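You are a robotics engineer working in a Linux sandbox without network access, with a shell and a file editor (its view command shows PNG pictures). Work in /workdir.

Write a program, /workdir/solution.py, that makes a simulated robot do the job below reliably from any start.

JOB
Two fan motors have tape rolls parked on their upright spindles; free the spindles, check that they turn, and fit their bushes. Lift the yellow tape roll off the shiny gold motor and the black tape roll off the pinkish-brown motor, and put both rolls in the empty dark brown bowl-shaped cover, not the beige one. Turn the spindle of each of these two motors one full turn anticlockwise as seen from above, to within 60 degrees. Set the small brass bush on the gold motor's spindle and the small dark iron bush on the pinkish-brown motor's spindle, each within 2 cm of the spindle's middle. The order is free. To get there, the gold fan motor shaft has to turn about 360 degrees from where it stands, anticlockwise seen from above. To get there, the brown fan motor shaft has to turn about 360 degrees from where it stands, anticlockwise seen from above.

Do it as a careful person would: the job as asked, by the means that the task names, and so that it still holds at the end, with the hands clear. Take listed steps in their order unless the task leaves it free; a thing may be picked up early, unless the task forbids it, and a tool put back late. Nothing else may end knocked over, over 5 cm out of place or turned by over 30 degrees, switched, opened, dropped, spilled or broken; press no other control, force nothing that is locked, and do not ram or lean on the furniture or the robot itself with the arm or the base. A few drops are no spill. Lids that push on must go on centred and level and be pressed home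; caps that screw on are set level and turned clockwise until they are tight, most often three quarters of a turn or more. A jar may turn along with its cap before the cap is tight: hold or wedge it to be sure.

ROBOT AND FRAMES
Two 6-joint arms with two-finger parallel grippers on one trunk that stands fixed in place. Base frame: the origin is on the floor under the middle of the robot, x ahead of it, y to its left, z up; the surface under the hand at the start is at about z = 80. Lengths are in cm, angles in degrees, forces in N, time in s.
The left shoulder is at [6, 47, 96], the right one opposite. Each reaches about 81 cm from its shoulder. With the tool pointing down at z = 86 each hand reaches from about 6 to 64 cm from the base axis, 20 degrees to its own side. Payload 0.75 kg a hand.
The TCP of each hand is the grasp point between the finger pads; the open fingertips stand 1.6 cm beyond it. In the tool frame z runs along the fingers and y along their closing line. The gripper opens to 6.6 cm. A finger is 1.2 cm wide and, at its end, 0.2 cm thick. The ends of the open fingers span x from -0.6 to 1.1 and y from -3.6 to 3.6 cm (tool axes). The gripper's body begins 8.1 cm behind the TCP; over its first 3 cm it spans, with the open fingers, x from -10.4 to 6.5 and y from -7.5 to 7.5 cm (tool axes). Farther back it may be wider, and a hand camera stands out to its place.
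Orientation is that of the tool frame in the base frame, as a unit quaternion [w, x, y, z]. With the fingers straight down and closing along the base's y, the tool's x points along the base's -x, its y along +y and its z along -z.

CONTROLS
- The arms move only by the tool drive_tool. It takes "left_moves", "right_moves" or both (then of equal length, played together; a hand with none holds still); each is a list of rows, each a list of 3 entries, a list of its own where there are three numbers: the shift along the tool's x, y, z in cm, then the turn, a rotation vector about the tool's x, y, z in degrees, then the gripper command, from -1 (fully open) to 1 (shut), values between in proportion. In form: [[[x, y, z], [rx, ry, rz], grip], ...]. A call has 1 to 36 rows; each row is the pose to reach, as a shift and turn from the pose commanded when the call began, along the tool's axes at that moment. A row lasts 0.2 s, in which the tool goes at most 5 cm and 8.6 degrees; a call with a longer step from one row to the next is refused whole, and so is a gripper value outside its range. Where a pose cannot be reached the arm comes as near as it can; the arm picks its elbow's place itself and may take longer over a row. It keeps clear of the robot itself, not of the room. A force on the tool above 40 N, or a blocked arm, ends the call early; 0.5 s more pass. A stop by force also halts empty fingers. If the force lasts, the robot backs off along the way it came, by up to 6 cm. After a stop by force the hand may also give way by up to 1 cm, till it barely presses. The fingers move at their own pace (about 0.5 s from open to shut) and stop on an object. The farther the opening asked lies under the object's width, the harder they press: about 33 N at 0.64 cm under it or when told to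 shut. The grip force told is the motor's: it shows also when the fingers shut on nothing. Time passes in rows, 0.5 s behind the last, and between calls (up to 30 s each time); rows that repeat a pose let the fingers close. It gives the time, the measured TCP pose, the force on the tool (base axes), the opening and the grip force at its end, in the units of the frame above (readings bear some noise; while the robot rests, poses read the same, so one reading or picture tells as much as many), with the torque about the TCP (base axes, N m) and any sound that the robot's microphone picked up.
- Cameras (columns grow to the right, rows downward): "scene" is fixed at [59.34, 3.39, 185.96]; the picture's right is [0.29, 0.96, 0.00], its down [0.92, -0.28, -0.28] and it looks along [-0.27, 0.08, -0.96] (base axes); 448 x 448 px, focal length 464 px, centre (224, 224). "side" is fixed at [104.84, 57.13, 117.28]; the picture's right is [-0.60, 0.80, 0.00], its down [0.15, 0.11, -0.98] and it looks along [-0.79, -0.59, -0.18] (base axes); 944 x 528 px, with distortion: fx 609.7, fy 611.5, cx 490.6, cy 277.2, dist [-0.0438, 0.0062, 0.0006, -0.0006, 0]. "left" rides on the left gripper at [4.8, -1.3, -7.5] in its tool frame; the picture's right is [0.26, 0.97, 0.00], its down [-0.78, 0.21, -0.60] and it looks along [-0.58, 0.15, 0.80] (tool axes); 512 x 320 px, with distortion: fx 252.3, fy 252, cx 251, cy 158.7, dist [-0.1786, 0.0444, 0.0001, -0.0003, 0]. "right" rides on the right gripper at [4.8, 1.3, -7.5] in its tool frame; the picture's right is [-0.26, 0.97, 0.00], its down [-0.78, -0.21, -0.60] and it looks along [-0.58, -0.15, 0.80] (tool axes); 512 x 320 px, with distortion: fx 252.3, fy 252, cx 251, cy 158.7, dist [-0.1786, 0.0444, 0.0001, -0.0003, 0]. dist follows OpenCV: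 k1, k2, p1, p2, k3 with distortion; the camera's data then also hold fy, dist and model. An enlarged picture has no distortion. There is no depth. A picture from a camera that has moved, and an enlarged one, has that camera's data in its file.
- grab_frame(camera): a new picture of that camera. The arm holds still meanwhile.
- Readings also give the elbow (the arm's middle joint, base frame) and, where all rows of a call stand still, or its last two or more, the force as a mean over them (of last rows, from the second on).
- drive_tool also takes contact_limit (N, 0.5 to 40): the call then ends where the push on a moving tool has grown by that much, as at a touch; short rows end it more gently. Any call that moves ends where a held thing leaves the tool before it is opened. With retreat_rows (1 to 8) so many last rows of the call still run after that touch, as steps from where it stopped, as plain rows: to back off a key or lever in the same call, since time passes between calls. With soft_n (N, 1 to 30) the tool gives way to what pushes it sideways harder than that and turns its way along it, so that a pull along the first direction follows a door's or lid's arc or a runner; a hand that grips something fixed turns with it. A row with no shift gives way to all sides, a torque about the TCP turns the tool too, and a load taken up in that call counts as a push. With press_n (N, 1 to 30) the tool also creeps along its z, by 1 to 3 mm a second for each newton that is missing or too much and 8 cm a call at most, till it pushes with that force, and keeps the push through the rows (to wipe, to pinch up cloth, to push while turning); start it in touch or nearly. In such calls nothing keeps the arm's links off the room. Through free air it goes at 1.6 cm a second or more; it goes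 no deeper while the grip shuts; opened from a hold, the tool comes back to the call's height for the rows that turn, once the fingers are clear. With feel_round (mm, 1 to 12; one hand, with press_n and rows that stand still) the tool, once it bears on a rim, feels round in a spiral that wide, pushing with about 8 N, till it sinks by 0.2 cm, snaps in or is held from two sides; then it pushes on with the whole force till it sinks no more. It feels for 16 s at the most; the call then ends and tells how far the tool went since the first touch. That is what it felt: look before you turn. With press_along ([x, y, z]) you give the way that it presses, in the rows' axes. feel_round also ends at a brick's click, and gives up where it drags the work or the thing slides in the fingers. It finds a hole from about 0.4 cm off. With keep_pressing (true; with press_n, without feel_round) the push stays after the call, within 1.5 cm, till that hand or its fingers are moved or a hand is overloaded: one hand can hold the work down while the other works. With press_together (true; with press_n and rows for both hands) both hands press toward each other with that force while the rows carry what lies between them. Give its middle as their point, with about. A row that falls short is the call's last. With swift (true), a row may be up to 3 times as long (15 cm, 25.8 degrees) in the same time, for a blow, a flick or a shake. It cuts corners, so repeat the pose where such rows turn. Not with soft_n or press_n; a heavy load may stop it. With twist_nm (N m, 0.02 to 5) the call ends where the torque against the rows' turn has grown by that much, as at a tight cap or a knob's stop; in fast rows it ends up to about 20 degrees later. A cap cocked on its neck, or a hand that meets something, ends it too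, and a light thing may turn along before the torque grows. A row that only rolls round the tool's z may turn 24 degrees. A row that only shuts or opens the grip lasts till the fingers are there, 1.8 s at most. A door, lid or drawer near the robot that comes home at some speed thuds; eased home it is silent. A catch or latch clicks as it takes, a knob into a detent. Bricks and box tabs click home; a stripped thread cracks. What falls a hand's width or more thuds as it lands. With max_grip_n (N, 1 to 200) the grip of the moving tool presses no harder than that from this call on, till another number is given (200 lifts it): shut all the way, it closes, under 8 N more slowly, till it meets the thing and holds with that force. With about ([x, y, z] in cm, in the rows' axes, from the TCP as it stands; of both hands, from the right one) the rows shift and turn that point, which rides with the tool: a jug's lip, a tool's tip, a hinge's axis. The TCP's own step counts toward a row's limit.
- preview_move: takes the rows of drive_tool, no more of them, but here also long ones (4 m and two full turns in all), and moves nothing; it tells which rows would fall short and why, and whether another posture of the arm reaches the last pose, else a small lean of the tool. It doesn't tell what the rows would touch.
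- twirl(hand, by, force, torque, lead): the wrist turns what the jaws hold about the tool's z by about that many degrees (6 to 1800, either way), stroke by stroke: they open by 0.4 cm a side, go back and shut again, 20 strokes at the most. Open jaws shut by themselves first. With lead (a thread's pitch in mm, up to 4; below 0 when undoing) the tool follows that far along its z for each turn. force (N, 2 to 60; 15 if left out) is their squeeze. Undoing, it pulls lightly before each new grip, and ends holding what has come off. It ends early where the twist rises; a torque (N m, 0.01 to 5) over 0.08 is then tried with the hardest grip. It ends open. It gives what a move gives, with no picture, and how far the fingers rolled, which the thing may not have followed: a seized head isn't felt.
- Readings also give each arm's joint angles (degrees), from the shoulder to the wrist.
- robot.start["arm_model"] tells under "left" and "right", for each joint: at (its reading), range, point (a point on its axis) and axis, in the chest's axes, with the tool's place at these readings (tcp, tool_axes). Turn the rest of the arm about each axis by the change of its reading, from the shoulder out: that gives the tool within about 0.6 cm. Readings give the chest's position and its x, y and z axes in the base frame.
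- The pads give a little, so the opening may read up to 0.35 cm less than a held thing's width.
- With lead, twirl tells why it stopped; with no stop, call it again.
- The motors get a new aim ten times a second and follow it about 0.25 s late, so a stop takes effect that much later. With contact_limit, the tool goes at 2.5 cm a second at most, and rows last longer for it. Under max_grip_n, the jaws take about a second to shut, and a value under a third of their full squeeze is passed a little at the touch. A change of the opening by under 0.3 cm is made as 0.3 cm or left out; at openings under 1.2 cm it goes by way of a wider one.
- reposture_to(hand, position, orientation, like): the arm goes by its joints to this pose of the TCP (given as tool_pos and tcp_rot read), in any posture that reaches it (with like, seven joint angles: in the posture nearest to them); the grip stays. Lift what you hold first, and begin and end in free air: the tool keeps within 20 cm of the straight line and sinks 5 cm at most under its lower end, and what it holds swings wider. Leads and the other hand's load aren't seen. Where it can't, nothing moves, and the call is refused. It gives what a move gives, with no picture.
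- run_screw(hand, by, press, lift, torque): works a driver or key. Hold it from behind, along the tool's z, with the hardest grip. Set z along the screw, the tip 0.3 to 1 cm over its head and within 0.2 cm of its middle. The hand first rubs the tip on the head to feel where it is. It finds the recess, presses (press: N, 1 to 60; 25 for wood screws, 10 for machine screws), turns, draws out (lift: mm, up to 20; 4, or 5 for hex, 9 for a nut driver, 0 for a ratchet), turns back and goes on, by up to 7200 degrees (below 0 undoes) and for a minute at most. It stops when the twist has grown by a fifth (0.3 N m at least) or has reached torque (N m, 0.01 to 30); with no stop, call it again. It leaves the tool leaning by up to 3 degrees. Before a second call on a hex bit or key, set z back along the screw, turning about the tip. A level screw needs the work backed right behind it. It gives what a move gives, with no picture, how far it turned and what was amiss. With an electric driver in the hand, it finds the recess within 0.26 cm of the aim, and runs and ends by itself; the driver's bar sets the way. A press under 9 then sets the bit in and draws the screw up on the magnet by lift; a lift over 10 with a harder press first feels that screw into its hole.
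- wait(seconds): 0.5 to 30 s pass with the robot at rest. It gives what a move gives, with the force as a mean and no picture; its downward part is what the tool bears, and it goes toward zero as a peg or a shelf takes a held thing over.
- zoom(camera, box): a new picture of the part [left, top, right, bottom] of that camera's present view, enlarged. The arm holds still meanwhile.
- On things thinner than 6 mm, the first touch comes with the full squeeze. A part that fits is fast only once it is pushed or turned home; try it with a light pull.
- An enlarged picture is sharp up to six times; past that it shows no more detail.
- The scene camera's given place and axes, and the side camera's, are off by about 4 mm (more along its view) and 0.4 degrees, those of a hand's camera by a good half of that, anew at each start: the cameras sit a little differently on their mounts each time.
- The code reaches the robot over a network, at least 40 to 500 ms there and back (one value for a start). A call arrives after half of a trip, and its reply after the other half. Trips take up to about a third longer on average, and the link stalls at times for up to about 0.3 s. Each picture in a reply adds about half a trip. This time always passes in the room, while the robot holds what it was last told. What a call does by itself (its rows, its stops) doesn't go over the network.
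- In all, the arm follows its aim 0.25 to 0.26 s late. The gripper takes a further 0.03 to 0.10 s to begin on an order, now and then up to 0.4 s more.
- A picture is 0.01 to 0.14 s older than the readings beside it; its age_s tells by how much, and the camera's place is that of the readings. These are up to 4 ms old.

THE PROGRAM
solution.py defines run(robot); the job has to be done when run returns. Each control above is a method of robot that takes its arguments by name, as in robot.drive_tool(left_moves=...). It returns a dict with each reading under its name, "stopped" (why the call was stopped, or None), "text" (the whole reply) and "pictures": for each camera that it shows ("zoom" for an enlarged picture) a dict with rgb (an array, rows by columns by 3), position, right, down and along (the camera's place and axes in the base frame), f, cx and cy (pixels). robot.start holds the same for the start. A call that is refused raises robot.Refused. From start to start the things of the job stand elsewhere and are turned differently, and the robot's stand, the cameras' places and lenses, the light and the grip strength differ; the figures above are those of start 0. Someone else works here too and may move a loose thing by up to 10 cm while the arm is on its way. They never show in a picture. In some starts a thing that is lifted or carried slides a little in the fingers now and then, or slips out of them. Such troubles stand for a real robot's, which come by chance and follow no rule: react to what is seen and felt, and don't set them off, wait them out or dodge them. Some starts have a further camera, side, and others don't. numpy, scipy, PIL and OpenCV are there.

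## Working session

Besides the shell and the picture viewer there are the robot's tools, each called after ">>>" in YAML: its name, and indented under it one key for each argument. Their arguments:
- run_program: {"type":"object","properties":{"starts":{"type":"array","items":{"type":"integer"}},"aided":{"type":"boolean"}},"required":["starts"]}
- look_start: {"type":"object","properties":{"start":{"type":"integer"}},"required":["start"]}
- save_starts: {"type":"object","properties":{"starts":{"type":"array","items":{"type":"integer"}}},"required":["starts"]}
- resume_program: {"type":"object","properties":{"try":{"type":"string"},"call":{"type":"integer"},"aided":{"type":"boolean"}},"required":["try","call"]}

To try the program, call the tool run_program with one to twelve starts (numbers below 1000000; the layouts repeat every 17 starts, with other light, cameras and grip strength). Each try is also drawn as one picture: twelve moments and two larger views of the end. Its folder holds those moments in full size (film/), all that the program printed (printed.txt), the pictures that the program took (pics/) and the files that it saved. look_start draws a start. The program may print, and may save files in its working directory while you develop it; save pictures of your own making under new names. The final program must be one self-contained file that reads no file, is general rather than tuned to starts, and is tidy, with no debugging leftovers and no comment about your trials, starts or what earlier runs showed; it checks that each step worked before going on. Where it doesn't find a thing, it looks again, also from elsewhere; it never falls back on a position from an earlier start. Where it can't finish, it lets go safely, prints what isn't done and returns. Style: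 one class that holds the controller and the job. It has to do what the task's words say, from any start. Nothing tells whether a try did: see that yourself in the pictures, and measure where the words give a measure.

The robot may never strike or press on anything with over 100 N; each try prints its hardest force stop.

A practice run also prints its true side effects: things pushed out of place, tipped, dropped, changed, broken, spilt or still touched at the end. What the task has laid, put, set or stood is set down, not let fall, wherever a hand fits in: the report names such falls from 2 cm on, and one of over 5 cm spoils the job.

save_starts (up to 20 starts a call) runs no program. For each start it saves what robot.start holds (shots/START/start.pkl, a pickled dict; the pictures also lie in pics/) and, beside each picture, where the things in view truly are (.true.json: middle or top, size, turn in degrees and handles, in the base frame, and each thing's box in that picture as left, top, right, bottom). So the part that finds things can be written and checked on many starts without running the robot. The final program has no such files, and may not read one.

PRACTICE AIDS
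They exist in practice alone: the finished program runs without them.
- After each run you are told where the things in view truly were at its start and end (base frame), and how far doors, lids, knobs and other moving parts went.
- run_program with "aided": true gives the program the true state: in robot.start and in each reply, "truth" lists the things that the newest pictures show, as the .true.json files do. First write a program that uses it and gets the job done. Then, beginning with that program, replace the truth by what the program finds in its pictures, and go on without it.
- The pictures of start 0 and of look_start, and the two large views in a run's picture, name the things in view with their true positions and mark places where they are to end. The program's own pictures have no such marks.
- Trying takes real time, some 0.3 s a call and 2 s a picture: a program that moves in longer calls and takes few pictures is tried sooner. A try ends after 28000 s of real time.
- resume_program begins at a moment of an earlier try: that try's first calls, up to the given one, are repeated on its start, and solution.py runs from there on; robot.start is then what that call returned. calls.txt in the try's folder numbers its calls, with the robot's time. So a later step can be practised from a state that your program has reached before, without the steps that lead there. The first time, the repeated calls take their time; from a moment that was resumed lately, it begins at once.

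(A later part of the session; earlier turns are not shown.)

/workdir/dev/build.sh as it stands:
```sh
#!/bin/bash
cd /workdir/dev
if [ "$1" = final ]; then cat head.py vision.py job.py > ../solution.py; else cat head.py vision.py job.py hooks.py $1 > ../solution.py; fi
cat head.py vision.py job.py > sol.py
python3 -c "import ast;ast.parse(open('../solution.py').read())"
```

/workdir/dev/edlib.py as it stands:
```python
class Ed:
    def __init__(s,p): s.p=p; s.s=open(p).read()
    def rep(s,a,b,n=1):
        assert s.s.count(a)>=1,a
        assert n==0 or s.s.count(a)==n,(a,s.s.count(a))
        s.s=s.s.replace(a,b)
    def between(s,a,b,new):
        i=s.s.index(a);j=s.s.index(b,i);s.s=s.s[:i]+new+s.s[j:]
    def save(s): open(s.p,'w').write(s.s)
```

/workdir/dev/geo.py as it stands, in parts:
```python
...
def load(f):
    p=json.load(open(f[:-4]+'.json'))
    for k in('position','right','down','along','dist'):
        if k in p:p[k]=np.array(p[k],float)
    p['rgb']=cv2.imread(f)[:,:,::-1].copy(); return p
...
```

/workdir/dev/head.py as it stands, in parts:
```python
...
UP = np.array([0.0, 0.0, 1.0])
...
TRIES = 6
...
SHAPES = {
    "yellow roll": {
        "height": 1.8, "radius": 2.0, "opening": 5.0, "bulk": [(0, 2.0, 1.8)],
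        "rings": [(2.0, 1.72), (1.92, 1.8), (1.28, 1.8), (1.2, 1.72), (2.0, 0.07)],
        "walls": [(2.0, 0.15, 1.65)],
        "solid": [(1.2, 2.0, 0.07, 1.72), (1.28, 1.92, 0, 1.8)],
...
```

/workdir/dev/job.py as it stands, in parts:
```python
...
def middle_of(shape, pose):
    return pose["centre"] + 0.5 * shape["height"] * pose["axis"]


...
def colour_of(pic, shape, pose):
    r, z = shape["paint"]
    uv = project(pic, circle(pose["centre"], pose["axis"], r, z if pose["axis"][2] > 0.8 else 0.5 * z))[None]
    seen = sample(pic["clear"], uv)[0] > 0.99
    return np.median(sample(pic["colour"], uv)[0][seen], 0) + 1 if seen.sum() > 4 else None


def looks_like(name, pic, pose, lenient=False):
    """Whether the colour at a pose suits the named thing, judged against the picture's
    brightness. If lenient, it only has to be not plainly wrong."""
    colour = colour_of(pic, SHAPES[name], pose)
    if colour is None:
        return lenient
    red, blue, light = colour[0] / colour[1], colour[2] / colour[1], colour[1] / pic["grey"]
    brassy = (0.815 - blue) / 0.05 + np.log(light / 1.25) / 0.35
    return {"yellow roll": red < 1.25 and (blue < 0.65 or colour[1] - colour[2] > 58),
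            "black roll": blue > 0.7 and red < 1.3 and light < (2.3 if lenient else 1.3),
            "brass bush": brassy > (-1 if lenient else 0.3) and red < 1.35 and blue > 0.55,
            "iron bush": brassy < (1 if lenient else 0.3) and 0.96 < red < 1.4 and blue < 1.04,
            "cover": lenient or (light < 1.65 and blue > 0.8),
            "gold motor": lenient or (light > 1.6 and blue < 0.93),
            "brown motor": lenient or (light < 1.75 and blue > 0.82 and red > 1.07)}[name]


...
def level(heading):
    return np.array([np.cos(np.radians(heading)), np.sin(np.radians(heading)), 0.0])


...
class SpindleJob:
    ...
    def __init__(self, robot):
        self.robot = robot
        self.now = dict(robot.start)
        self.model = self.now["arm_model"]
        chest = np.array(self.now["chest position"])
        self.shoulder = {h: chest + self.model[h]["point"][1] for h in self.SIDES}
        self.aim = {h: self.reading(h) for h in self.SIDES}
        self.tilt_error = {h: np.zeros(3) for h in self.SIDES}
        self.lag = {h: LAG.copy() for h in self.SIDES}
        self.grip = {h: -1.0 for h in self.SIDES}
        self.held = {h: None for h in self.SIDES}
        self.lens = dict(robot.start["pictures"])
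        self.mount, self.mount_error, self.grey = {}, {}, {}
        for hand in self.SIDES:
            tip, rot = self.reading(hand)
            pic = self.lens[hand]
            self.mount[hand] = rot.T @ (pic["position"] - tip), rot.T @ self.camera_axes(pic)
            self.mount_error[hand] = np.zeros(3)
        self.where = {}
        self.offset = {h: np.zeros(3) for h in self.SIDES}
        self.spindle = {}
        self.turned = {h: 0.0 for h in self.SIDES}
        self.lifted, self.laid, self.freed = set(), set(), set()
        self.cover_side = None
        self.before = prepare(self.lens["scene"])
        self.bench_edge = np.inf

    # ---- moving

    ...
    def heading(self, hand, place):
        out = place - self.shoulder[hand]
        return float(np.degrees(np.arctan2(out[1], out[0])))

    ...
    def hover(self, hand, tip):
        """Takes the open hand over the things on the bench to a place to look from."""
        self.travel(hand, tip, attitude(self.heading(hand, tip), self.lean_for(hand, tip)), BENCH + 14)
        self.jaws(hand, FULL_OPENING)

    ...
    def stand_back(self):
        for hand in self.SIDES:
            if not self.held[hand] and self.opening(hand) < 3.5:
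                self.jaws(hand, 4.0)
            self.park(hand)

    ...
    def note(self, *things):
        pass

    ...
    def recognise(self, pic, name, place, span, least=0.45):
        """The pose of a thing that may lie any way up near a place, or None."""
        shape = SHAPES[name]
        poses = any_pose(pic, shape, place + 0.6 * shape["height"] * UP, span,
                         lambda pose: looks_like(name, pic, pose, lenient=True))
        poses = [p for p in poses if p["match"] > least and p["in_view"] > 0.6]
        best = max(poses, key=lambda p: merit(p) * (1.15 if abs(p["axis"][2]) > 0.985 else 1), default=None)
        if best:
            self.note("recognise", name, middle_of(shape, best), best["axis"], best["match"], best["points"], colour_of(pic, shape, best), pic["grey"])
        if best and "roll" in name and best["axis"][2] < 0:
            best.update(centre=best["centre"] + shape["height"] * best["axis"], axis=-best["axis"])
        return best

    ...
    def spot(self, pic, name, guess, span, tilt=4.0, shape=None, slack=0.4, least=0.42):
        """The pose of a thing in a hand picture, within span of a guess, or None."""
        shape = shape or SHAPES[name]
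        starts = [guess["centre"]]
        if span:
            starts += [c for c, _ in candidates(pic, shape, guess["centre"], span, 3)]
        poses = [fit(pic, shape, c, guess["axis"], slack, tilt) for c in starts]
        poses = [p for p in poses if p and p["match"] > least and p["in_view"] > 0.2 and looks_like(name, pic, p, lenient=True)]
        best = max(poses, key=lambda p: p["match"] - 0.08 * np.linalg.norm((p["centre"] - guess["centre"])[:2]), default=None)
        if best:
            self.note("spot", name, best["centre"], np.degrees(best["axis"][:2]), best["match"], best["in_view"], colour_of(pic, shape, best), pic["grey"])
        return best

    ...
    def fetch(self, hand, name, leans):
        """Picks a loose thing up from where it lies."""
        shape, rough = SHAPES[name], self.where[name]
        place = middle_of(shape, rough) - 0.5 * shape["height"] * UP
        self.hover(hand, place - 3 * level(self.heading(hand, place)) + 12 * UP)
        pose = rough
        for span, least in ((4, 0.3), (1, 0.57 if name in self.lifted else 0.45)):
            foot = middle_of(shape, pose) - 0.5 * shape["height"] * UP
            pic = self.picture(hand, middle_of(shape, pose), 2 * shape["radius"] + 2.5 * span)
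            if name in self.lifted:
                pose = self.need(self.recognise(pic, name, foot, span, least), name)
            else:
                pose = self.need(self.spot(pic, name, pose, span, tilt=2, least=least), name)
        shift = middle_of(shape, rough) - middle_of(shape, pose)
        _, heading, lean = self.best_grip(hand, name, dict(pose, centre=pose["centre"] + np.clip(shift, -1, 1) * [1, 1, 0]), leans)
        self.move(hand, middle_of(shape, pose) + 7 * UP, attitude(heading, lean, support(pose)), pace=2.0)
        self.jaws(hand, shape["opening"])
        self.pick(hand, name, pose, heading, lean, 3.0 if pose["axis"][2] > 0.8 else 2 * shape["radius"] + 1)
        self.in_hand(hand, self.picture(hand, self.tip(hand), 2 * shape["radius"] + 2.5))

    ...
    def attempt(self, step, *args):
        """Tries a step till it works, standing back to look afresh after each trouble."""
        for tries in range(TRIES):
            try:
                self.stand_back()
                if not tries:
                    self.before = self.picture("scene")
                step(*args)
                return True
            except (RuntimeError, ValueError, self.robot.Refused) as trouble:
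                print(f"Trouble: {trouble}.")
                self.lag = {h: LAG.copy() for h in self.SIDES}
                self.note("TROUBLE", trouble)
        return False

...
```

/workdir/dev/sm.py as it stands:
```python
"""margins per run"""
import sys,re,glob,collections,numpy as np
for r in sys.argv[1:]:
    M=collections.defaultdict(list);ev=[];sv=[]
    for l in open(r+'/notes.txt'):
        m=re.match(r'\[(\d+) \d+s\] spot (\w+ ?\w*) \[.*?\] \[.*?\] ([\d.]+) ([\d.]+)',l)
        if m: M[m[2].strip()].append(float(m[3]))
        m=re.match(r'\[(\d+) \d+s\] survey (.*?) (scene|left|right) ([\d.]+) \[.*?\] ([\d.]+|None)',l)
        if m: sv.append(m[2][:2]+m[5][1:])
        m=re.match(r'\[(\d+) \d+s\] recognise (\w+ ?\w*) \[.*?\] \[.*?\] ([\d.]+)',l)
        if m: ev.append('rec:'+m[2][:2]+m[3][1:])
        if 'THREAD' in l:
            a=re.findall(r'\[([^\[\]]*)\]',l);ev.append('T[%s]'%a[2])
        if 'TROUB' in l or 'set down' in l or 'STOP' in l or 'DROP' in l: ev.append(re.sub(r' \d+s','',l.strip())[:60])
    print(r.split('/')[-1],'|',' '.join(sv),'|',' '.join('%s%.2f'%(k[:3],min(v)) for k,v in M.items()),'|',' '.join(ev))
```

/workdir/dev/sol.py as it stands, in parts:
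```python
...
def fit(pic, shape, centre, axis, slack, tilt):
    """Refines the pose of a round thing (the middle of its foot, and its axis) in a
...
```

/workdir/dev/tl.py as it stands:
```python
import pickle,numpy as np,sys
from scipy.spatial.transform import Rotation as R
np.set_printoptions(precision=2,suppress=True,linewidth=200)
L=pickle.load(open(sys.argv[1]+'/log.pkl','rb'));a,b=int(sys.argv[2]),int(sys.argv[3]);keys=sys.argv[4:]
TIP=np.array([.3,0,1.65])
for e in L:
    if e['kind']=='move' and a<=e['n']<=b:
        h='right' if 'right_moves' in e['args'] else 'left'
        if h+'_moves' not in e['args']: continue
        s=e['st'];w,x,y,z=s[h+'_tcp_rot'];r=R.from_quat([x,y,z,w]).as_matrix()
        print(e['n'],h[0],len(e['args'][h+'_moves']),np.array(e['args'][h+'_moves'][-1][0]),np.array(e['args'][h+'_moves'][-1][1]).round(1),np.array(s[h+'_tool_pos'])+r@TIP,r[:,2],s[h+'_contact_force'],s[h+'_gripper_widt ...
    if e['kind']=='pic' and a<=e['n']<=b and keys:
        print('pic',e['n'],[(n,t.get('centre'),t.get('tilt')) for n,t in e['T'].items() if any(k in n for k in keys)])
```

```bash
cd /workdir; python3 dev/sm.py runs/023_start{31,32,33,46,48}; grep -h placed runs/023*/notes.txt; grep -n "iron\|grip right\|TROUB" runs/023_start29/notes.txt | cut -c1-170 | head -40
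```

```text
023_start31 | go.80 br.78 co.84 br.65 ir.68 | gol0.59 yel0.61 cov0.49 bra0.57 bro0.54 bla0.47 iro0.52 | rec:ye.73 T[0.02 -0.03 -1.17] rec:bl.61 T[0.06 -0.03 -0.72]
023_start32 | go.75 br.75 co.77 br.59 ir.59 | gol0.58 yel0.65 cov0.58 bra0.59 bro0.60 bla0.50 iro0.55 | rec:ye.74 T[0.01 -0.01 -0.94] rec:bl.70 T[0.06 0.00 -0.98]
023_start33 | go.75 br.77 co.71 br.67 ir.59 | gol0.61 yel0.68 cov0.59 bra0.63 bro0.59 bla0.63 iro0.59 | rec:ye.78 T[-0.03 -0.01 -0.69] rec:bl.62 T[0.02 -0.03 -0.79]
023_start46 | go.77 br.76 co.77 br.75 ir.68 | gol0.59 yel0.64 cov0.53 bra0.61 bro0.60 bla0.56 iro0.58 | rec:ye.76 T[0.02 0.04 -1.01] rec:bl.68 [196] TROUBLE the iron bush slipped out of the fingers rec:ir.68 rec:ir.61 rec:ir.76 T[0.08 0.02 -0.91]
023_start48 | go.75 br.77 co.83 br.69 ir.55 ir.08 ir.11 ir.17 ir.12 ir.10 ir.15 | gol0.61 yel0.66 cov0.53 bra0.62 bro0.61 bla0.57 iro0.58 | rec:ye.76 T[0.00 -0.01 -1.08] rec:bl.69 T[0.04 -0.02 -0.76]
[44 59s] placed -11.76 [-1.37 -2.67 0.03] [-0.06 -0.00 0.02] [4.1, -2.3, 6.1]
[154 248s] placed -0.59 [0.84 1.64 0.03] [0.15 -0.03 0.09] [3.3, 5.1, 4.8]
[41 50s] placed -10.41 [-1.38 -2.66 0.06] [-0.11 0.00 0.09] [1.5, -1.4, 6.1]
[157 246s] placed -1.06 [0.85 1.63 0.03] [-0.02 -0.09 -0.05] [2.5, 6.3, 5.4]
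[45 41s] placed -4.45 [-1.65 -2.50 0.08] [-0.08 -0.03 -0.06] [4.5, -3.2, 6.2]
[142 177s] placed -0.36 [1.27 1.92 0.02] [0.05 -0.08 -0.20] [-8.4, -15.0, 3.6]
[46 43s] placed -8.94 [-1.33 -2.69 0.07] [-0.02 0.03 -0.00] [2.5, -2.3, 6.3]
[153 192s] placed -3.19 [1.02 2.06 -0.02] [0.03 -0.05 -0.08] [1.4, 3.7, 5.4]
[43 44s] placed -10.71 [-1.35 -2.68 0.05] [-0.06 -0.07 -0.02] [3.7, -3.3, 6.1]
[141 191s] placed -1.20 [0.83 1.64 0.00] [0.07 0.16 0.32] [3.1, 6.5, 6.4]
[49 46s] placed -10.66 [-1.40 -2.65 0.07] [-0.06 -0.04 0.03] [2.6, -1.5, 6.0]
[154 210s] placed -1.19 [0.86 1.63 0.02] [0.05 0.15 0.31] [1.9, 5.2, 7.0]
5:[19 9s] survey iron bush scene 0.68 [22.30 9.70 80.00] 0.60 [95.13 86.38 73.02] 83.00
86:[196 336s] grip right [3.08 45.00 14.00]
87:[200 344s] spot iron bush [22.37 10.01 79.34] [0.66 0.78] 0.63 1.00 [91.06 87.14 77.09] 93.00
88:[201 344s] spot iron bush [22.34 9.92 79.58] [0.35 0.81] 0.81 1.00 [85.33 82.05 71.65] 93.00
89:[201 344s] grip right [3.41 60.00 26.00]
90:[206 354s] TROUBLE the iron bush is not where it was looked for
91:[214 365s] survey iron bush scene 0.69 [22.30 9.70 80.00] 0.61 [95.50 87.50 73.64] 83.00
92:[214 365s] grip right [3.08 45.00 14.00]
93:[218 376s] spot iron bush [22.39 9.99 79.39] [0.48 0.77] 0.62 1.00 [83.19 79.80 70.03] 93.00
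94:[219 376s] spot iron bush [22.36 9.94 79.53] [0.39 0.87] 0.79 1.00 [89.54 86.32 75.51] 93.00
95:[219 376s] grip right [3.40 60.00 26.00]
96:[223 384s] TROUBLE the iron bush is not where it was looked for
97:[231 395s] survey iron bush scene 0.70 [22.30 9.70 80.00] 0.62 [95.55 87.45 72.35] 83.00
98:[231 395s] grip right [3.08 45.00 14.00]
99:[235 406s] spot iron bush [22.37 9.99 79.38] [0.74 0.85] 0.61 1.00 [81.43 77.75 68.72] 93.00
100:[236 406s] spot iron bush [22.36 9.94 79.54] [0.38 0.89] 0.80 1.00 [84.34 80.66 71.33] 93.00
101:[236 406s] grip right [3.40 60.00 26.00]
102:[240 414s] TROUBLE the iron bush is not where it was looked for
103:[248 426s] survey iron bush scene 0.69 [22.30 9.70 80.00] 0.61 [95.13 86.86 71.79] 84.00
104:[248 426s] grip right [3.08 45.00 14.00]
105:[252 436s] spot iron bush [22.40 10.00 79.41] [0.09 0.89] 0.64 1.00 [87.10 83.16 73.42] 93.00
106:[253 436s] spot iron bush [22.37 9.95 79.54] [0.38 0.82] 0.80 1.00 [85.73 81.37 71.67] 93.00
107:[253 436s] grip right [3.40 60.00 26.00]
108:[259 446s] TROUBLE the iron bush is not where it was looked for
109:[267 458s] survey iron bush scene 0.69 [22.30 9.70 80.00] 0.61 [93.79 85.83 72.31] 83.00
110:[267 458s] grip right [3.08 45.00 14.00]
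111:[271 468s] spot iron bush [22.35 9.96 79.47] [0.86 0.90] 0.63 1.00 [87.25 83.52 73.50] 93.00
112:[272 468s] spot iron bush [22.34 9.94 79.55] [0.35 0.80] 0.79 1.00 [94.70 90.66 80.66] 93.00
113:[272 468s] grip right [3.41 60.00 26.00]
114:[276 476s] TROUBLE the iron bush is not where it was looked for
115:[284 488s] survey iron bush scene 0.69 [22.30 9.70 80.00] 0.62 [95.48 87.38 73.04] 84.00
116:[284 488s] grip right [3.08 45.00 14.00]
117:[288 498s] spot iron bush [22.38 10.00 79.37] [0.40 0.97] 0.64 1.00 [86.70 83.43 73.68] 93.00
118:[289 498s] spot iron bush [22.35 9.95 79.53] [0.30 0.83] 0.80 1.00 [96.72 92.34 81.58] 93.00
119:[289 498s] grip right [3.42 60.00 26.00]
120:[295 508s] TROUBLE the iron bush is not where it was looked for
```

```bash
cd /workdir; cat dev/fv.py; python3 - <<'EOF'
import pickle,numpy as np
np.set_printoptions(precision=2,suppress=True)
L=pickle.load(open('runs/023_start29/log.pkl','rb'))
for e in L:
    if e['kind']=='fit' and e['n'] in (206,223): print(e['n'],e['guess'],e['result'])
EOF
python3 dev/fv.py /tmp/a.png 2 640 023_start29:201,206 023_start29:223,240
```

```text
"""fv.py out cols W run:n ... : logged pictures with their fits drawn"""
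import sys,pickle,cv2,numpy as np
sys.path.insert(0,'/workdir/dev');import sol,glob
out,cols,W=sys.argv[1],int(sys.argv[2]),int(sys.argv[3]);ims=[];C={}
for a in sys.argv[4:]:
    r,ns=a.split(':');r=glob.glob('/workdir/runs/'+r+'*')[0] if '_' not in r else '/workdir/runs/'+r
    if r not in C: C[r]=pickle.load(open(r+'/log.pkl','rb'))
    for n in map(int,ns.split(',')):
        p=[e for e in C[r] if e['kind']=='pic' and e['n']<=n][-1];n=p['n'];p=p['pic'];k=W/p['rgb'].shape[1]
        im=cv2.resize(p['rgb'][:,:,::-1],None,fx=k,fy=k,interpolation=cv2.INTER_CUBIC);best={}
        for e in C[r]:
            if e['kind']=='fit' and e['n']==n and e['result']:
                key=e['shape']['radius']
                if key not in best or e['result']['match']>best[key]['result']['match']: best[key]=e
        for i,e in enumerate(best.values()):
            f=e['result'];uv=sol.project(p,sol.outline(e['shape'],f['centre'],f['axis'],p['position'])[0])*k;col=[(0,255,0),(0,255,255),(255,255,0)][i%3]
            for u in uv[np.isfinite(uv).all(1)]: cv2.circle(im,(int(u[0]),int(u[1])),1,col,-1)
            cv2.putText(im,'r%.1f m%.2f v%.2f'%(e['shape']['radius'],f['match'],f['in_view']),(3,32+16*i),0,.5,col)
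        cv2.putText(im,'%s %d'%(r.split('/')[-1],n),(3,14),0,.5,(0,255,0));ims.append(im)
H=max(i.shape[0] for i in ims);ims=[np.pad(i,((0,H-i.shape[0]),(0,W-i.shape[1]),(0,0))) for i in ims]
while len(ims)%cols: ims.append(np.zeros_like(ims[0]))
cv2.imwrite(out,np.vstack([np.hstack(ims[i:i+cols]) for i in range(0,len(ims),cols)]))
206 (array([22.34,  9.92, 79.58]), array([0.01, 0.01, 1.  ]), 0.4, 2) {'centre': array([22.22,  9.92, 79.32]), 'axis': array([0.01, 0.02, 1.  ]), 'match': 0.8191194751772619, 'in_view': 1.0, 'points': 293}
206 (array([22.34,  9.82, 79.58]), array([0.01, 0.01, 1.  ]), 0.4, 2) {'centre': array([22.22,  9.92, 79.32]), 'axis': array([0.01, 0.02, 1.  ]), 'match': 0.8194661921531956, 'in_view': 1.0, 'points': 293}
206 (array([21.24, 11.42, 79.58]), array([0.01, 0.01, 1.  ]), 0.4, 2) {'centre': array([21.19, 11.32, 79.48]), 'axis': array([-0.02,  0.06,  1.  ]), 'match': 0.13458010203517623, 'in_view': 1.0, 'points': 287}
206 (array([23.14,  8.52, 79.58]), array([0.01, 0.01, 1.  ]), 0.4, 2) {'centre': array([23.09,  8.77, 79.96]), 'axis': array([0.02, 0.  , 1.  ]), 'match': 0.2159907575192915, 'in_view': 0.9584775086505191, 'points': 277}
223 (array([22.36,  9.94, 79.53]), array([0.01, 0.02, 1.  ]), 0.4, 2) {'centre': array([22.23,  9.89, 79.34]), 'axis': array([0.01, 0.02, 1.  ]), 'match': 0.8295982520720898, 'in_view': 1.0, 'points': 293}
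223 (array([22.36,  9.74, 79.53]), array([0.01, 0.02, 1.  ]), 0.4, 2) {'centre': array([22.23,  9.89, 79.34]), 'axis': array([0.01, 0.02, 1.  ]), 'match': 0.8292999214674724, 'in_view': 1.0, 'points': 293}
223 (array([21.26, 11.44, 79.53]), array([0.01, 0.02, 1.  ]), 0.4, 2) {'centre': array([21.27, 11.11, 79.69]), 'axis': array([-0.06,  0.03,  1.  ]), 'match': 0.15010435624337473, 'in_view': 1.0, 'points': 284}
223 (array([23.06,  8.54, 79.53]), array([0.01, 0.02, 1.  ]), 0.4, 2) {'centre': array([23.1 ,  8.75, 79.96]), 'axis': array([ 0.01, -0.  ,  1.  ]), 'match': 0.21209156598319254, 'in_view': 0.9550173010380623, 'points': 276}
```

View /tmp/a.png

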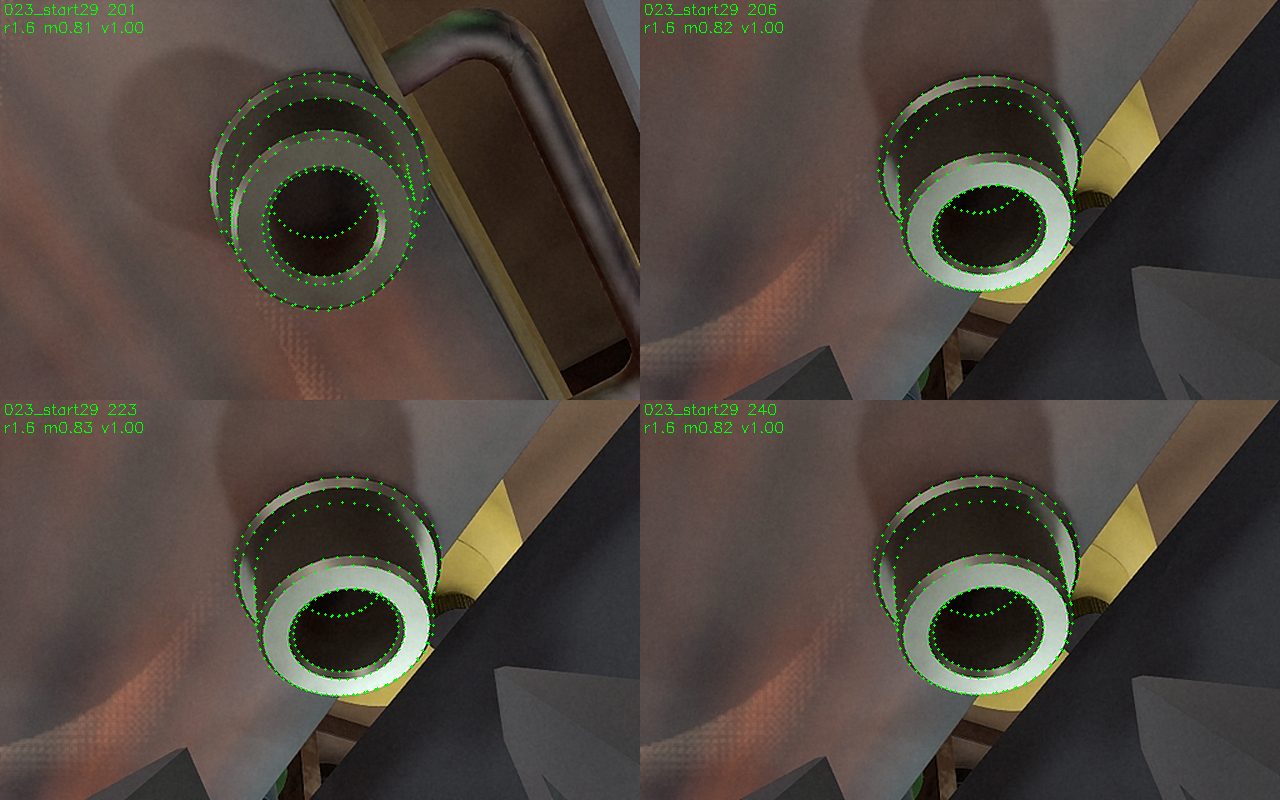

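```bash
cd /workdir; cat > dev/cl.py <<'EOF'
"""colour of all strong fits in hand pictures, against truth"""
import pickle,glob,sys,numpy as np,collections
sys.path.insert(0,'/workdir/dev');import sol
np.set_printoptions(precision=2,suppress=True,linewidth=200)
N={'yellow roll':'yellow tape roll','black roll':'insulating tape roll','brass bush':'brass shaft bush','iron bush':'iron shaft bush'}
D=collections.defaultdict(list)
for r in sorted(sum([glob.glob('runs/'+a+'*') for a in sys.argv[1:]],[])):
    L=pickle.load(open(r+'/log.pkl','rb'));P={e['n']:e for e in L if e['kind']=='pic'};seen=set()
    for e in L:
        if e['kind']=='fit' and e['result'] and e['result']['match']>.45 and e['shape']['radius']<4 and P[e['n']]['camera']!='scene':
            p=P[e['n']];f=e['result']
            for n,t in N.items():
                if sol.SHAPES[n]['radius']==e['shape']['radius'] and t in p['T'] and np.linalg.norm(p['T'][t]['centre']-sol.middle_of(e['shape'],f))<1.8 and (e['n'],n) not in seen:
                    seen.add((e['n'],n))
                    pic=dict(p['pic']);pic['colour']=np.float32(pic['rgb']);h,w=pic['rgb'].shape[:2];pic['clear']=np.float32(np.unpackbits(e['clear'])[:h*w].reshape(h,w))
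                    c=sol.colour_of(pic,e['shape'],f)
                    if c is not None:
                        ok=sol.looks_like(n,pic,f,True);D[n].append((c[0]/c[1],c[2]/c[1],c[1]/pic['grey'],ok,f['match']))
                        if not ok: print(r[5:],e['n'],n,c,pic['grey'],round(f['match'],2))
for n,v in D.items():
    v=np.array(v);print(n,len(v),'vetoed',(v[:,3]==0).sum(),np.percentile(v[:,:3],[0,2,98,100],axis=0).T.tolist() and np.percentile(v[:,:3],[0,2,98,100],axis=0).T.ravel())
EOF
python3 dev/cl.py 019 022 023
```

```text
023_start29 206 iron bush [168.74 180.79 167.89] 93.0 0.82
023_start29 223 iron bush [180.37 193.65 180.19] 93.0 0.83
023_start29 240 iron bush [168.85 181.46 169.57] 93.0 0.82
023_start29 259 iron bush [165.48 177.35 163.84] 93.0 0.83
023_start29 276 iron bush [169.78 183.13 170.8 ] 93.0 0.81
023_start29 295 iron bush [176.1  189.35 175.6 ] 93.0 0.82
yellow roll 101 vetoed 0 [1.02 1.02 1.15 1.18 0.38 0.4  0.56 0.58 1.52 1.69 2.75 2.99]
brass bush 185 vetoed 0 [1.06 1.08 1.2  1.24 0.66 0.67 0.76 0.78 0.88 0.94 2.33 2.58]
black roll 98 vetoed 0 [0.96 0.98 1.17 1.18 0.93 0.94 1.09 1.12 0.63 0.65 1.14 1.16]
iron bush 208 vetoed 6 [0.93 0.93 1.2  1.27 0.76 0.81 0.93 0.93 0.42 0.55 1.97 2.48]
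```

```bash
cd /workdir/dev; cat > e24.py <<'EOF'
from edlib import Ed
e=Ed('job.py')
e.rep('''"iron bush": brassy < (1 if lenient else 0.3) and 0.96 < red < 1.4 and blue < 1.04,''','''"iron bush": brassy < (1 if lenient else 0.3) and (0.9 if lenient else 0.96) < red < 1.4 and blue < 1.04,''')
e.between('''        poses = [fit(pic, shape, c, guess["axis"], slack, tilt) for c in starts]''','''        if best:
            self.note("spot"''','''        best, most = None, -np.inf
        for pose in filter(None, (fit(pic, shape, start, guess["axis"], slack, tilt) for start in starts)):
            away = np.linalg.norm((pose["centre"] - guess["centre"])[:2])
            sure = pose["match"] > 0.6 and away < 2      # glare may change its colour
            if pose["match"] > least and pose["in_view"] > 0.2 and (sure or looks_like(name, pic, pose, lenient=True)):
                if pose["match"] - 0.08 * away > most:
                    best, most = pose, pose["match"] - 0.08 * away
''')
e.rep('''        self.hover(hand, place - 3 * level(self.heading(hand, place)) + 12 * UP)''','''        self.hover(hand, place - 3 * level(self.heading(hand, place) + 100 * np.sin(self.tries * 2)) + 12 * UP)''')
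e.rep('''        for tries in range(TRIES):
            try:
                self.stand_back()
                if not tries:''','''        for self.tries in range(TRIES):
            try:
                self.stand_back()
                if not self.tries:''')
e.rep('''        self.bench_edge = np.inf
''','''        self.bench_edge = np.inf
        self.tries = 0
''')
e.save()
EOF
python3 e24.py && ./build.sh; sed -n '/slipped/,$p' ../runs/023_start46/notes.txt | cut -c1-150 | head -20; python3 tl.py ../runs/023_start46 190 200 iron| cut -c1-200
```

```text
[196 290s] TROUBLE the iron bush slipped out of the fingers
[205 307s] spot brown motor [47.93 -7.03 88.38] [0.17 0.08] 0.79 0.69 [148 116 108] 77.00
[205 307s] SEAT None None
[210 314s] change [22.10 9.60 80.00] 0.43
[211 314s] recognise iron bush [21.69 9.73 81.35] [0.01 0.01 1.00] 0.68 303 [85.90 80.94 69.00] 83.00
[211 314s] grip right [2.49 45.00 16.00]
[214 321s] recognise iron bush [22.16 9.77 80.27] [0.00 0.02 1.00] 0.61 297 [84.33 74.55 65.28] 77.00
[215 321s] recognise iron bush [22.16 9.79 80.35] [0.01 0.01 1.00] 0.76 295 [81.22 72.24 62.24] 77.00
[215 321s] grip right [4.45 75.00 26.00]
[219 330s] spot iron bush [22.17 9.44 79.35] [0.47 1.41] 0.83 1.00 [155 153 138] 77.00
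[222 334s] gripped iron bush 2.41
[224 335s] spot iron bush [22.07 9.23 81.54] [0.74 2.25] 0.83 0.76 [141 140 129] 77.00
[224 335s] in hand [0.66 -0.01 2.11] [-25.07 -0.32]
[228 343s] spot iron bush [47.84 -6.93 93.80] [-7.00 -7.03] 0.76 0.75 [78.99 70.29 61.52] 77.00
[228 343s] in hand [0.66 -0.01 2.13] [-24.98 -0.36]
[228 343s] spot brown motor [47.55 -6.89 88.43] [0.12 -0.33] 0.72 0.60 [151 120 116] 77.00
[228 343s] offset [0.20 -0.20 3.37] [-9.78 0.12]
[230 345s] spot iron bush [47.09 -7.29 91.58] [-4.41 -5.16] 0.75 0.74 [78.44 70.56 61.54] 77.00
[230 345s] in hand [0.65 -0.01 2.13] [-25.00 -0.46]
[230 345s] spot brown motor [47.58 -6.91 88.46] [0.15 -0.34] 0.62 0.47 [158 129 123] 77.00
pic 190 [('iron shaft bush', [22.1, 9.9, 80.7], 0)]
191 r 2 [0.88 0.06 1.22] [-0.5  0.2  0.6] [21.9   9.62 81.31] [-0.21  0.22 -0.95] [0.4, 3.1, 4.6] 4.22 
192 r 5 [0.46 0.01 1.33] [0.1 0.  0.1] [22.03  9.59 79.96] [-0.21  0.22 -0.95] [1.2, 5.1, 5.5] 4.22 
193 r 1 [0 0 0] [0 0 0] [22.03  9.55 79.84] [-0.21  0.22 -0.95] [0.5, -0.2, 5.9] 2.48 
194 r 5 [-1.96 -0.7  -5.3 ] [ 2.3 -0.9 -0.3] [22.08  9.47 82.19] [-0.21  0.21 -0.96] [-1.4, -0.8, -10.1] 2.48 
pic 195 [('iron shaft bush', [21.9, 9.6, 83.1], 1)]
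196 r 2 [-1.37 -0.13 -4.28] [-0.2  0.2  0.3] [22.05  9.63 86.77] [-0.21  0.21 -0.95] [0.7, 0.7, -8.2] 1.53 
197 r 1 [0 0 0] [0 0 0] [22.09  9.65 86.96] [-0.21  0.21 -0.95] [0.5, -1.3, -8.9] 4.01 
198 r 2 [-0.96  0.07 -3.5 ] [-1.   0.8  0.3] [22.12  9.46 90.6 ] [-0.21  0.19 -0.96] [-0.5, -2.8, -7.8] 4.01 
199 r 12 [-0.56  2.06 -3.66] [18.6  2.9 57. ] [21.49  7.66 94.42] [ 0.1   0.22 -0.97] [2.8, 11.9, -4.1] 4.01 
200 r 19 [ 37.53 -19.31 -26.14] [ 9.7 14.8 53.3] [ 27.37 -39.24 111.32] [ 0.04 -0.02 -1.  ] [1.8, 1.8, -9.0] 4.01 
```

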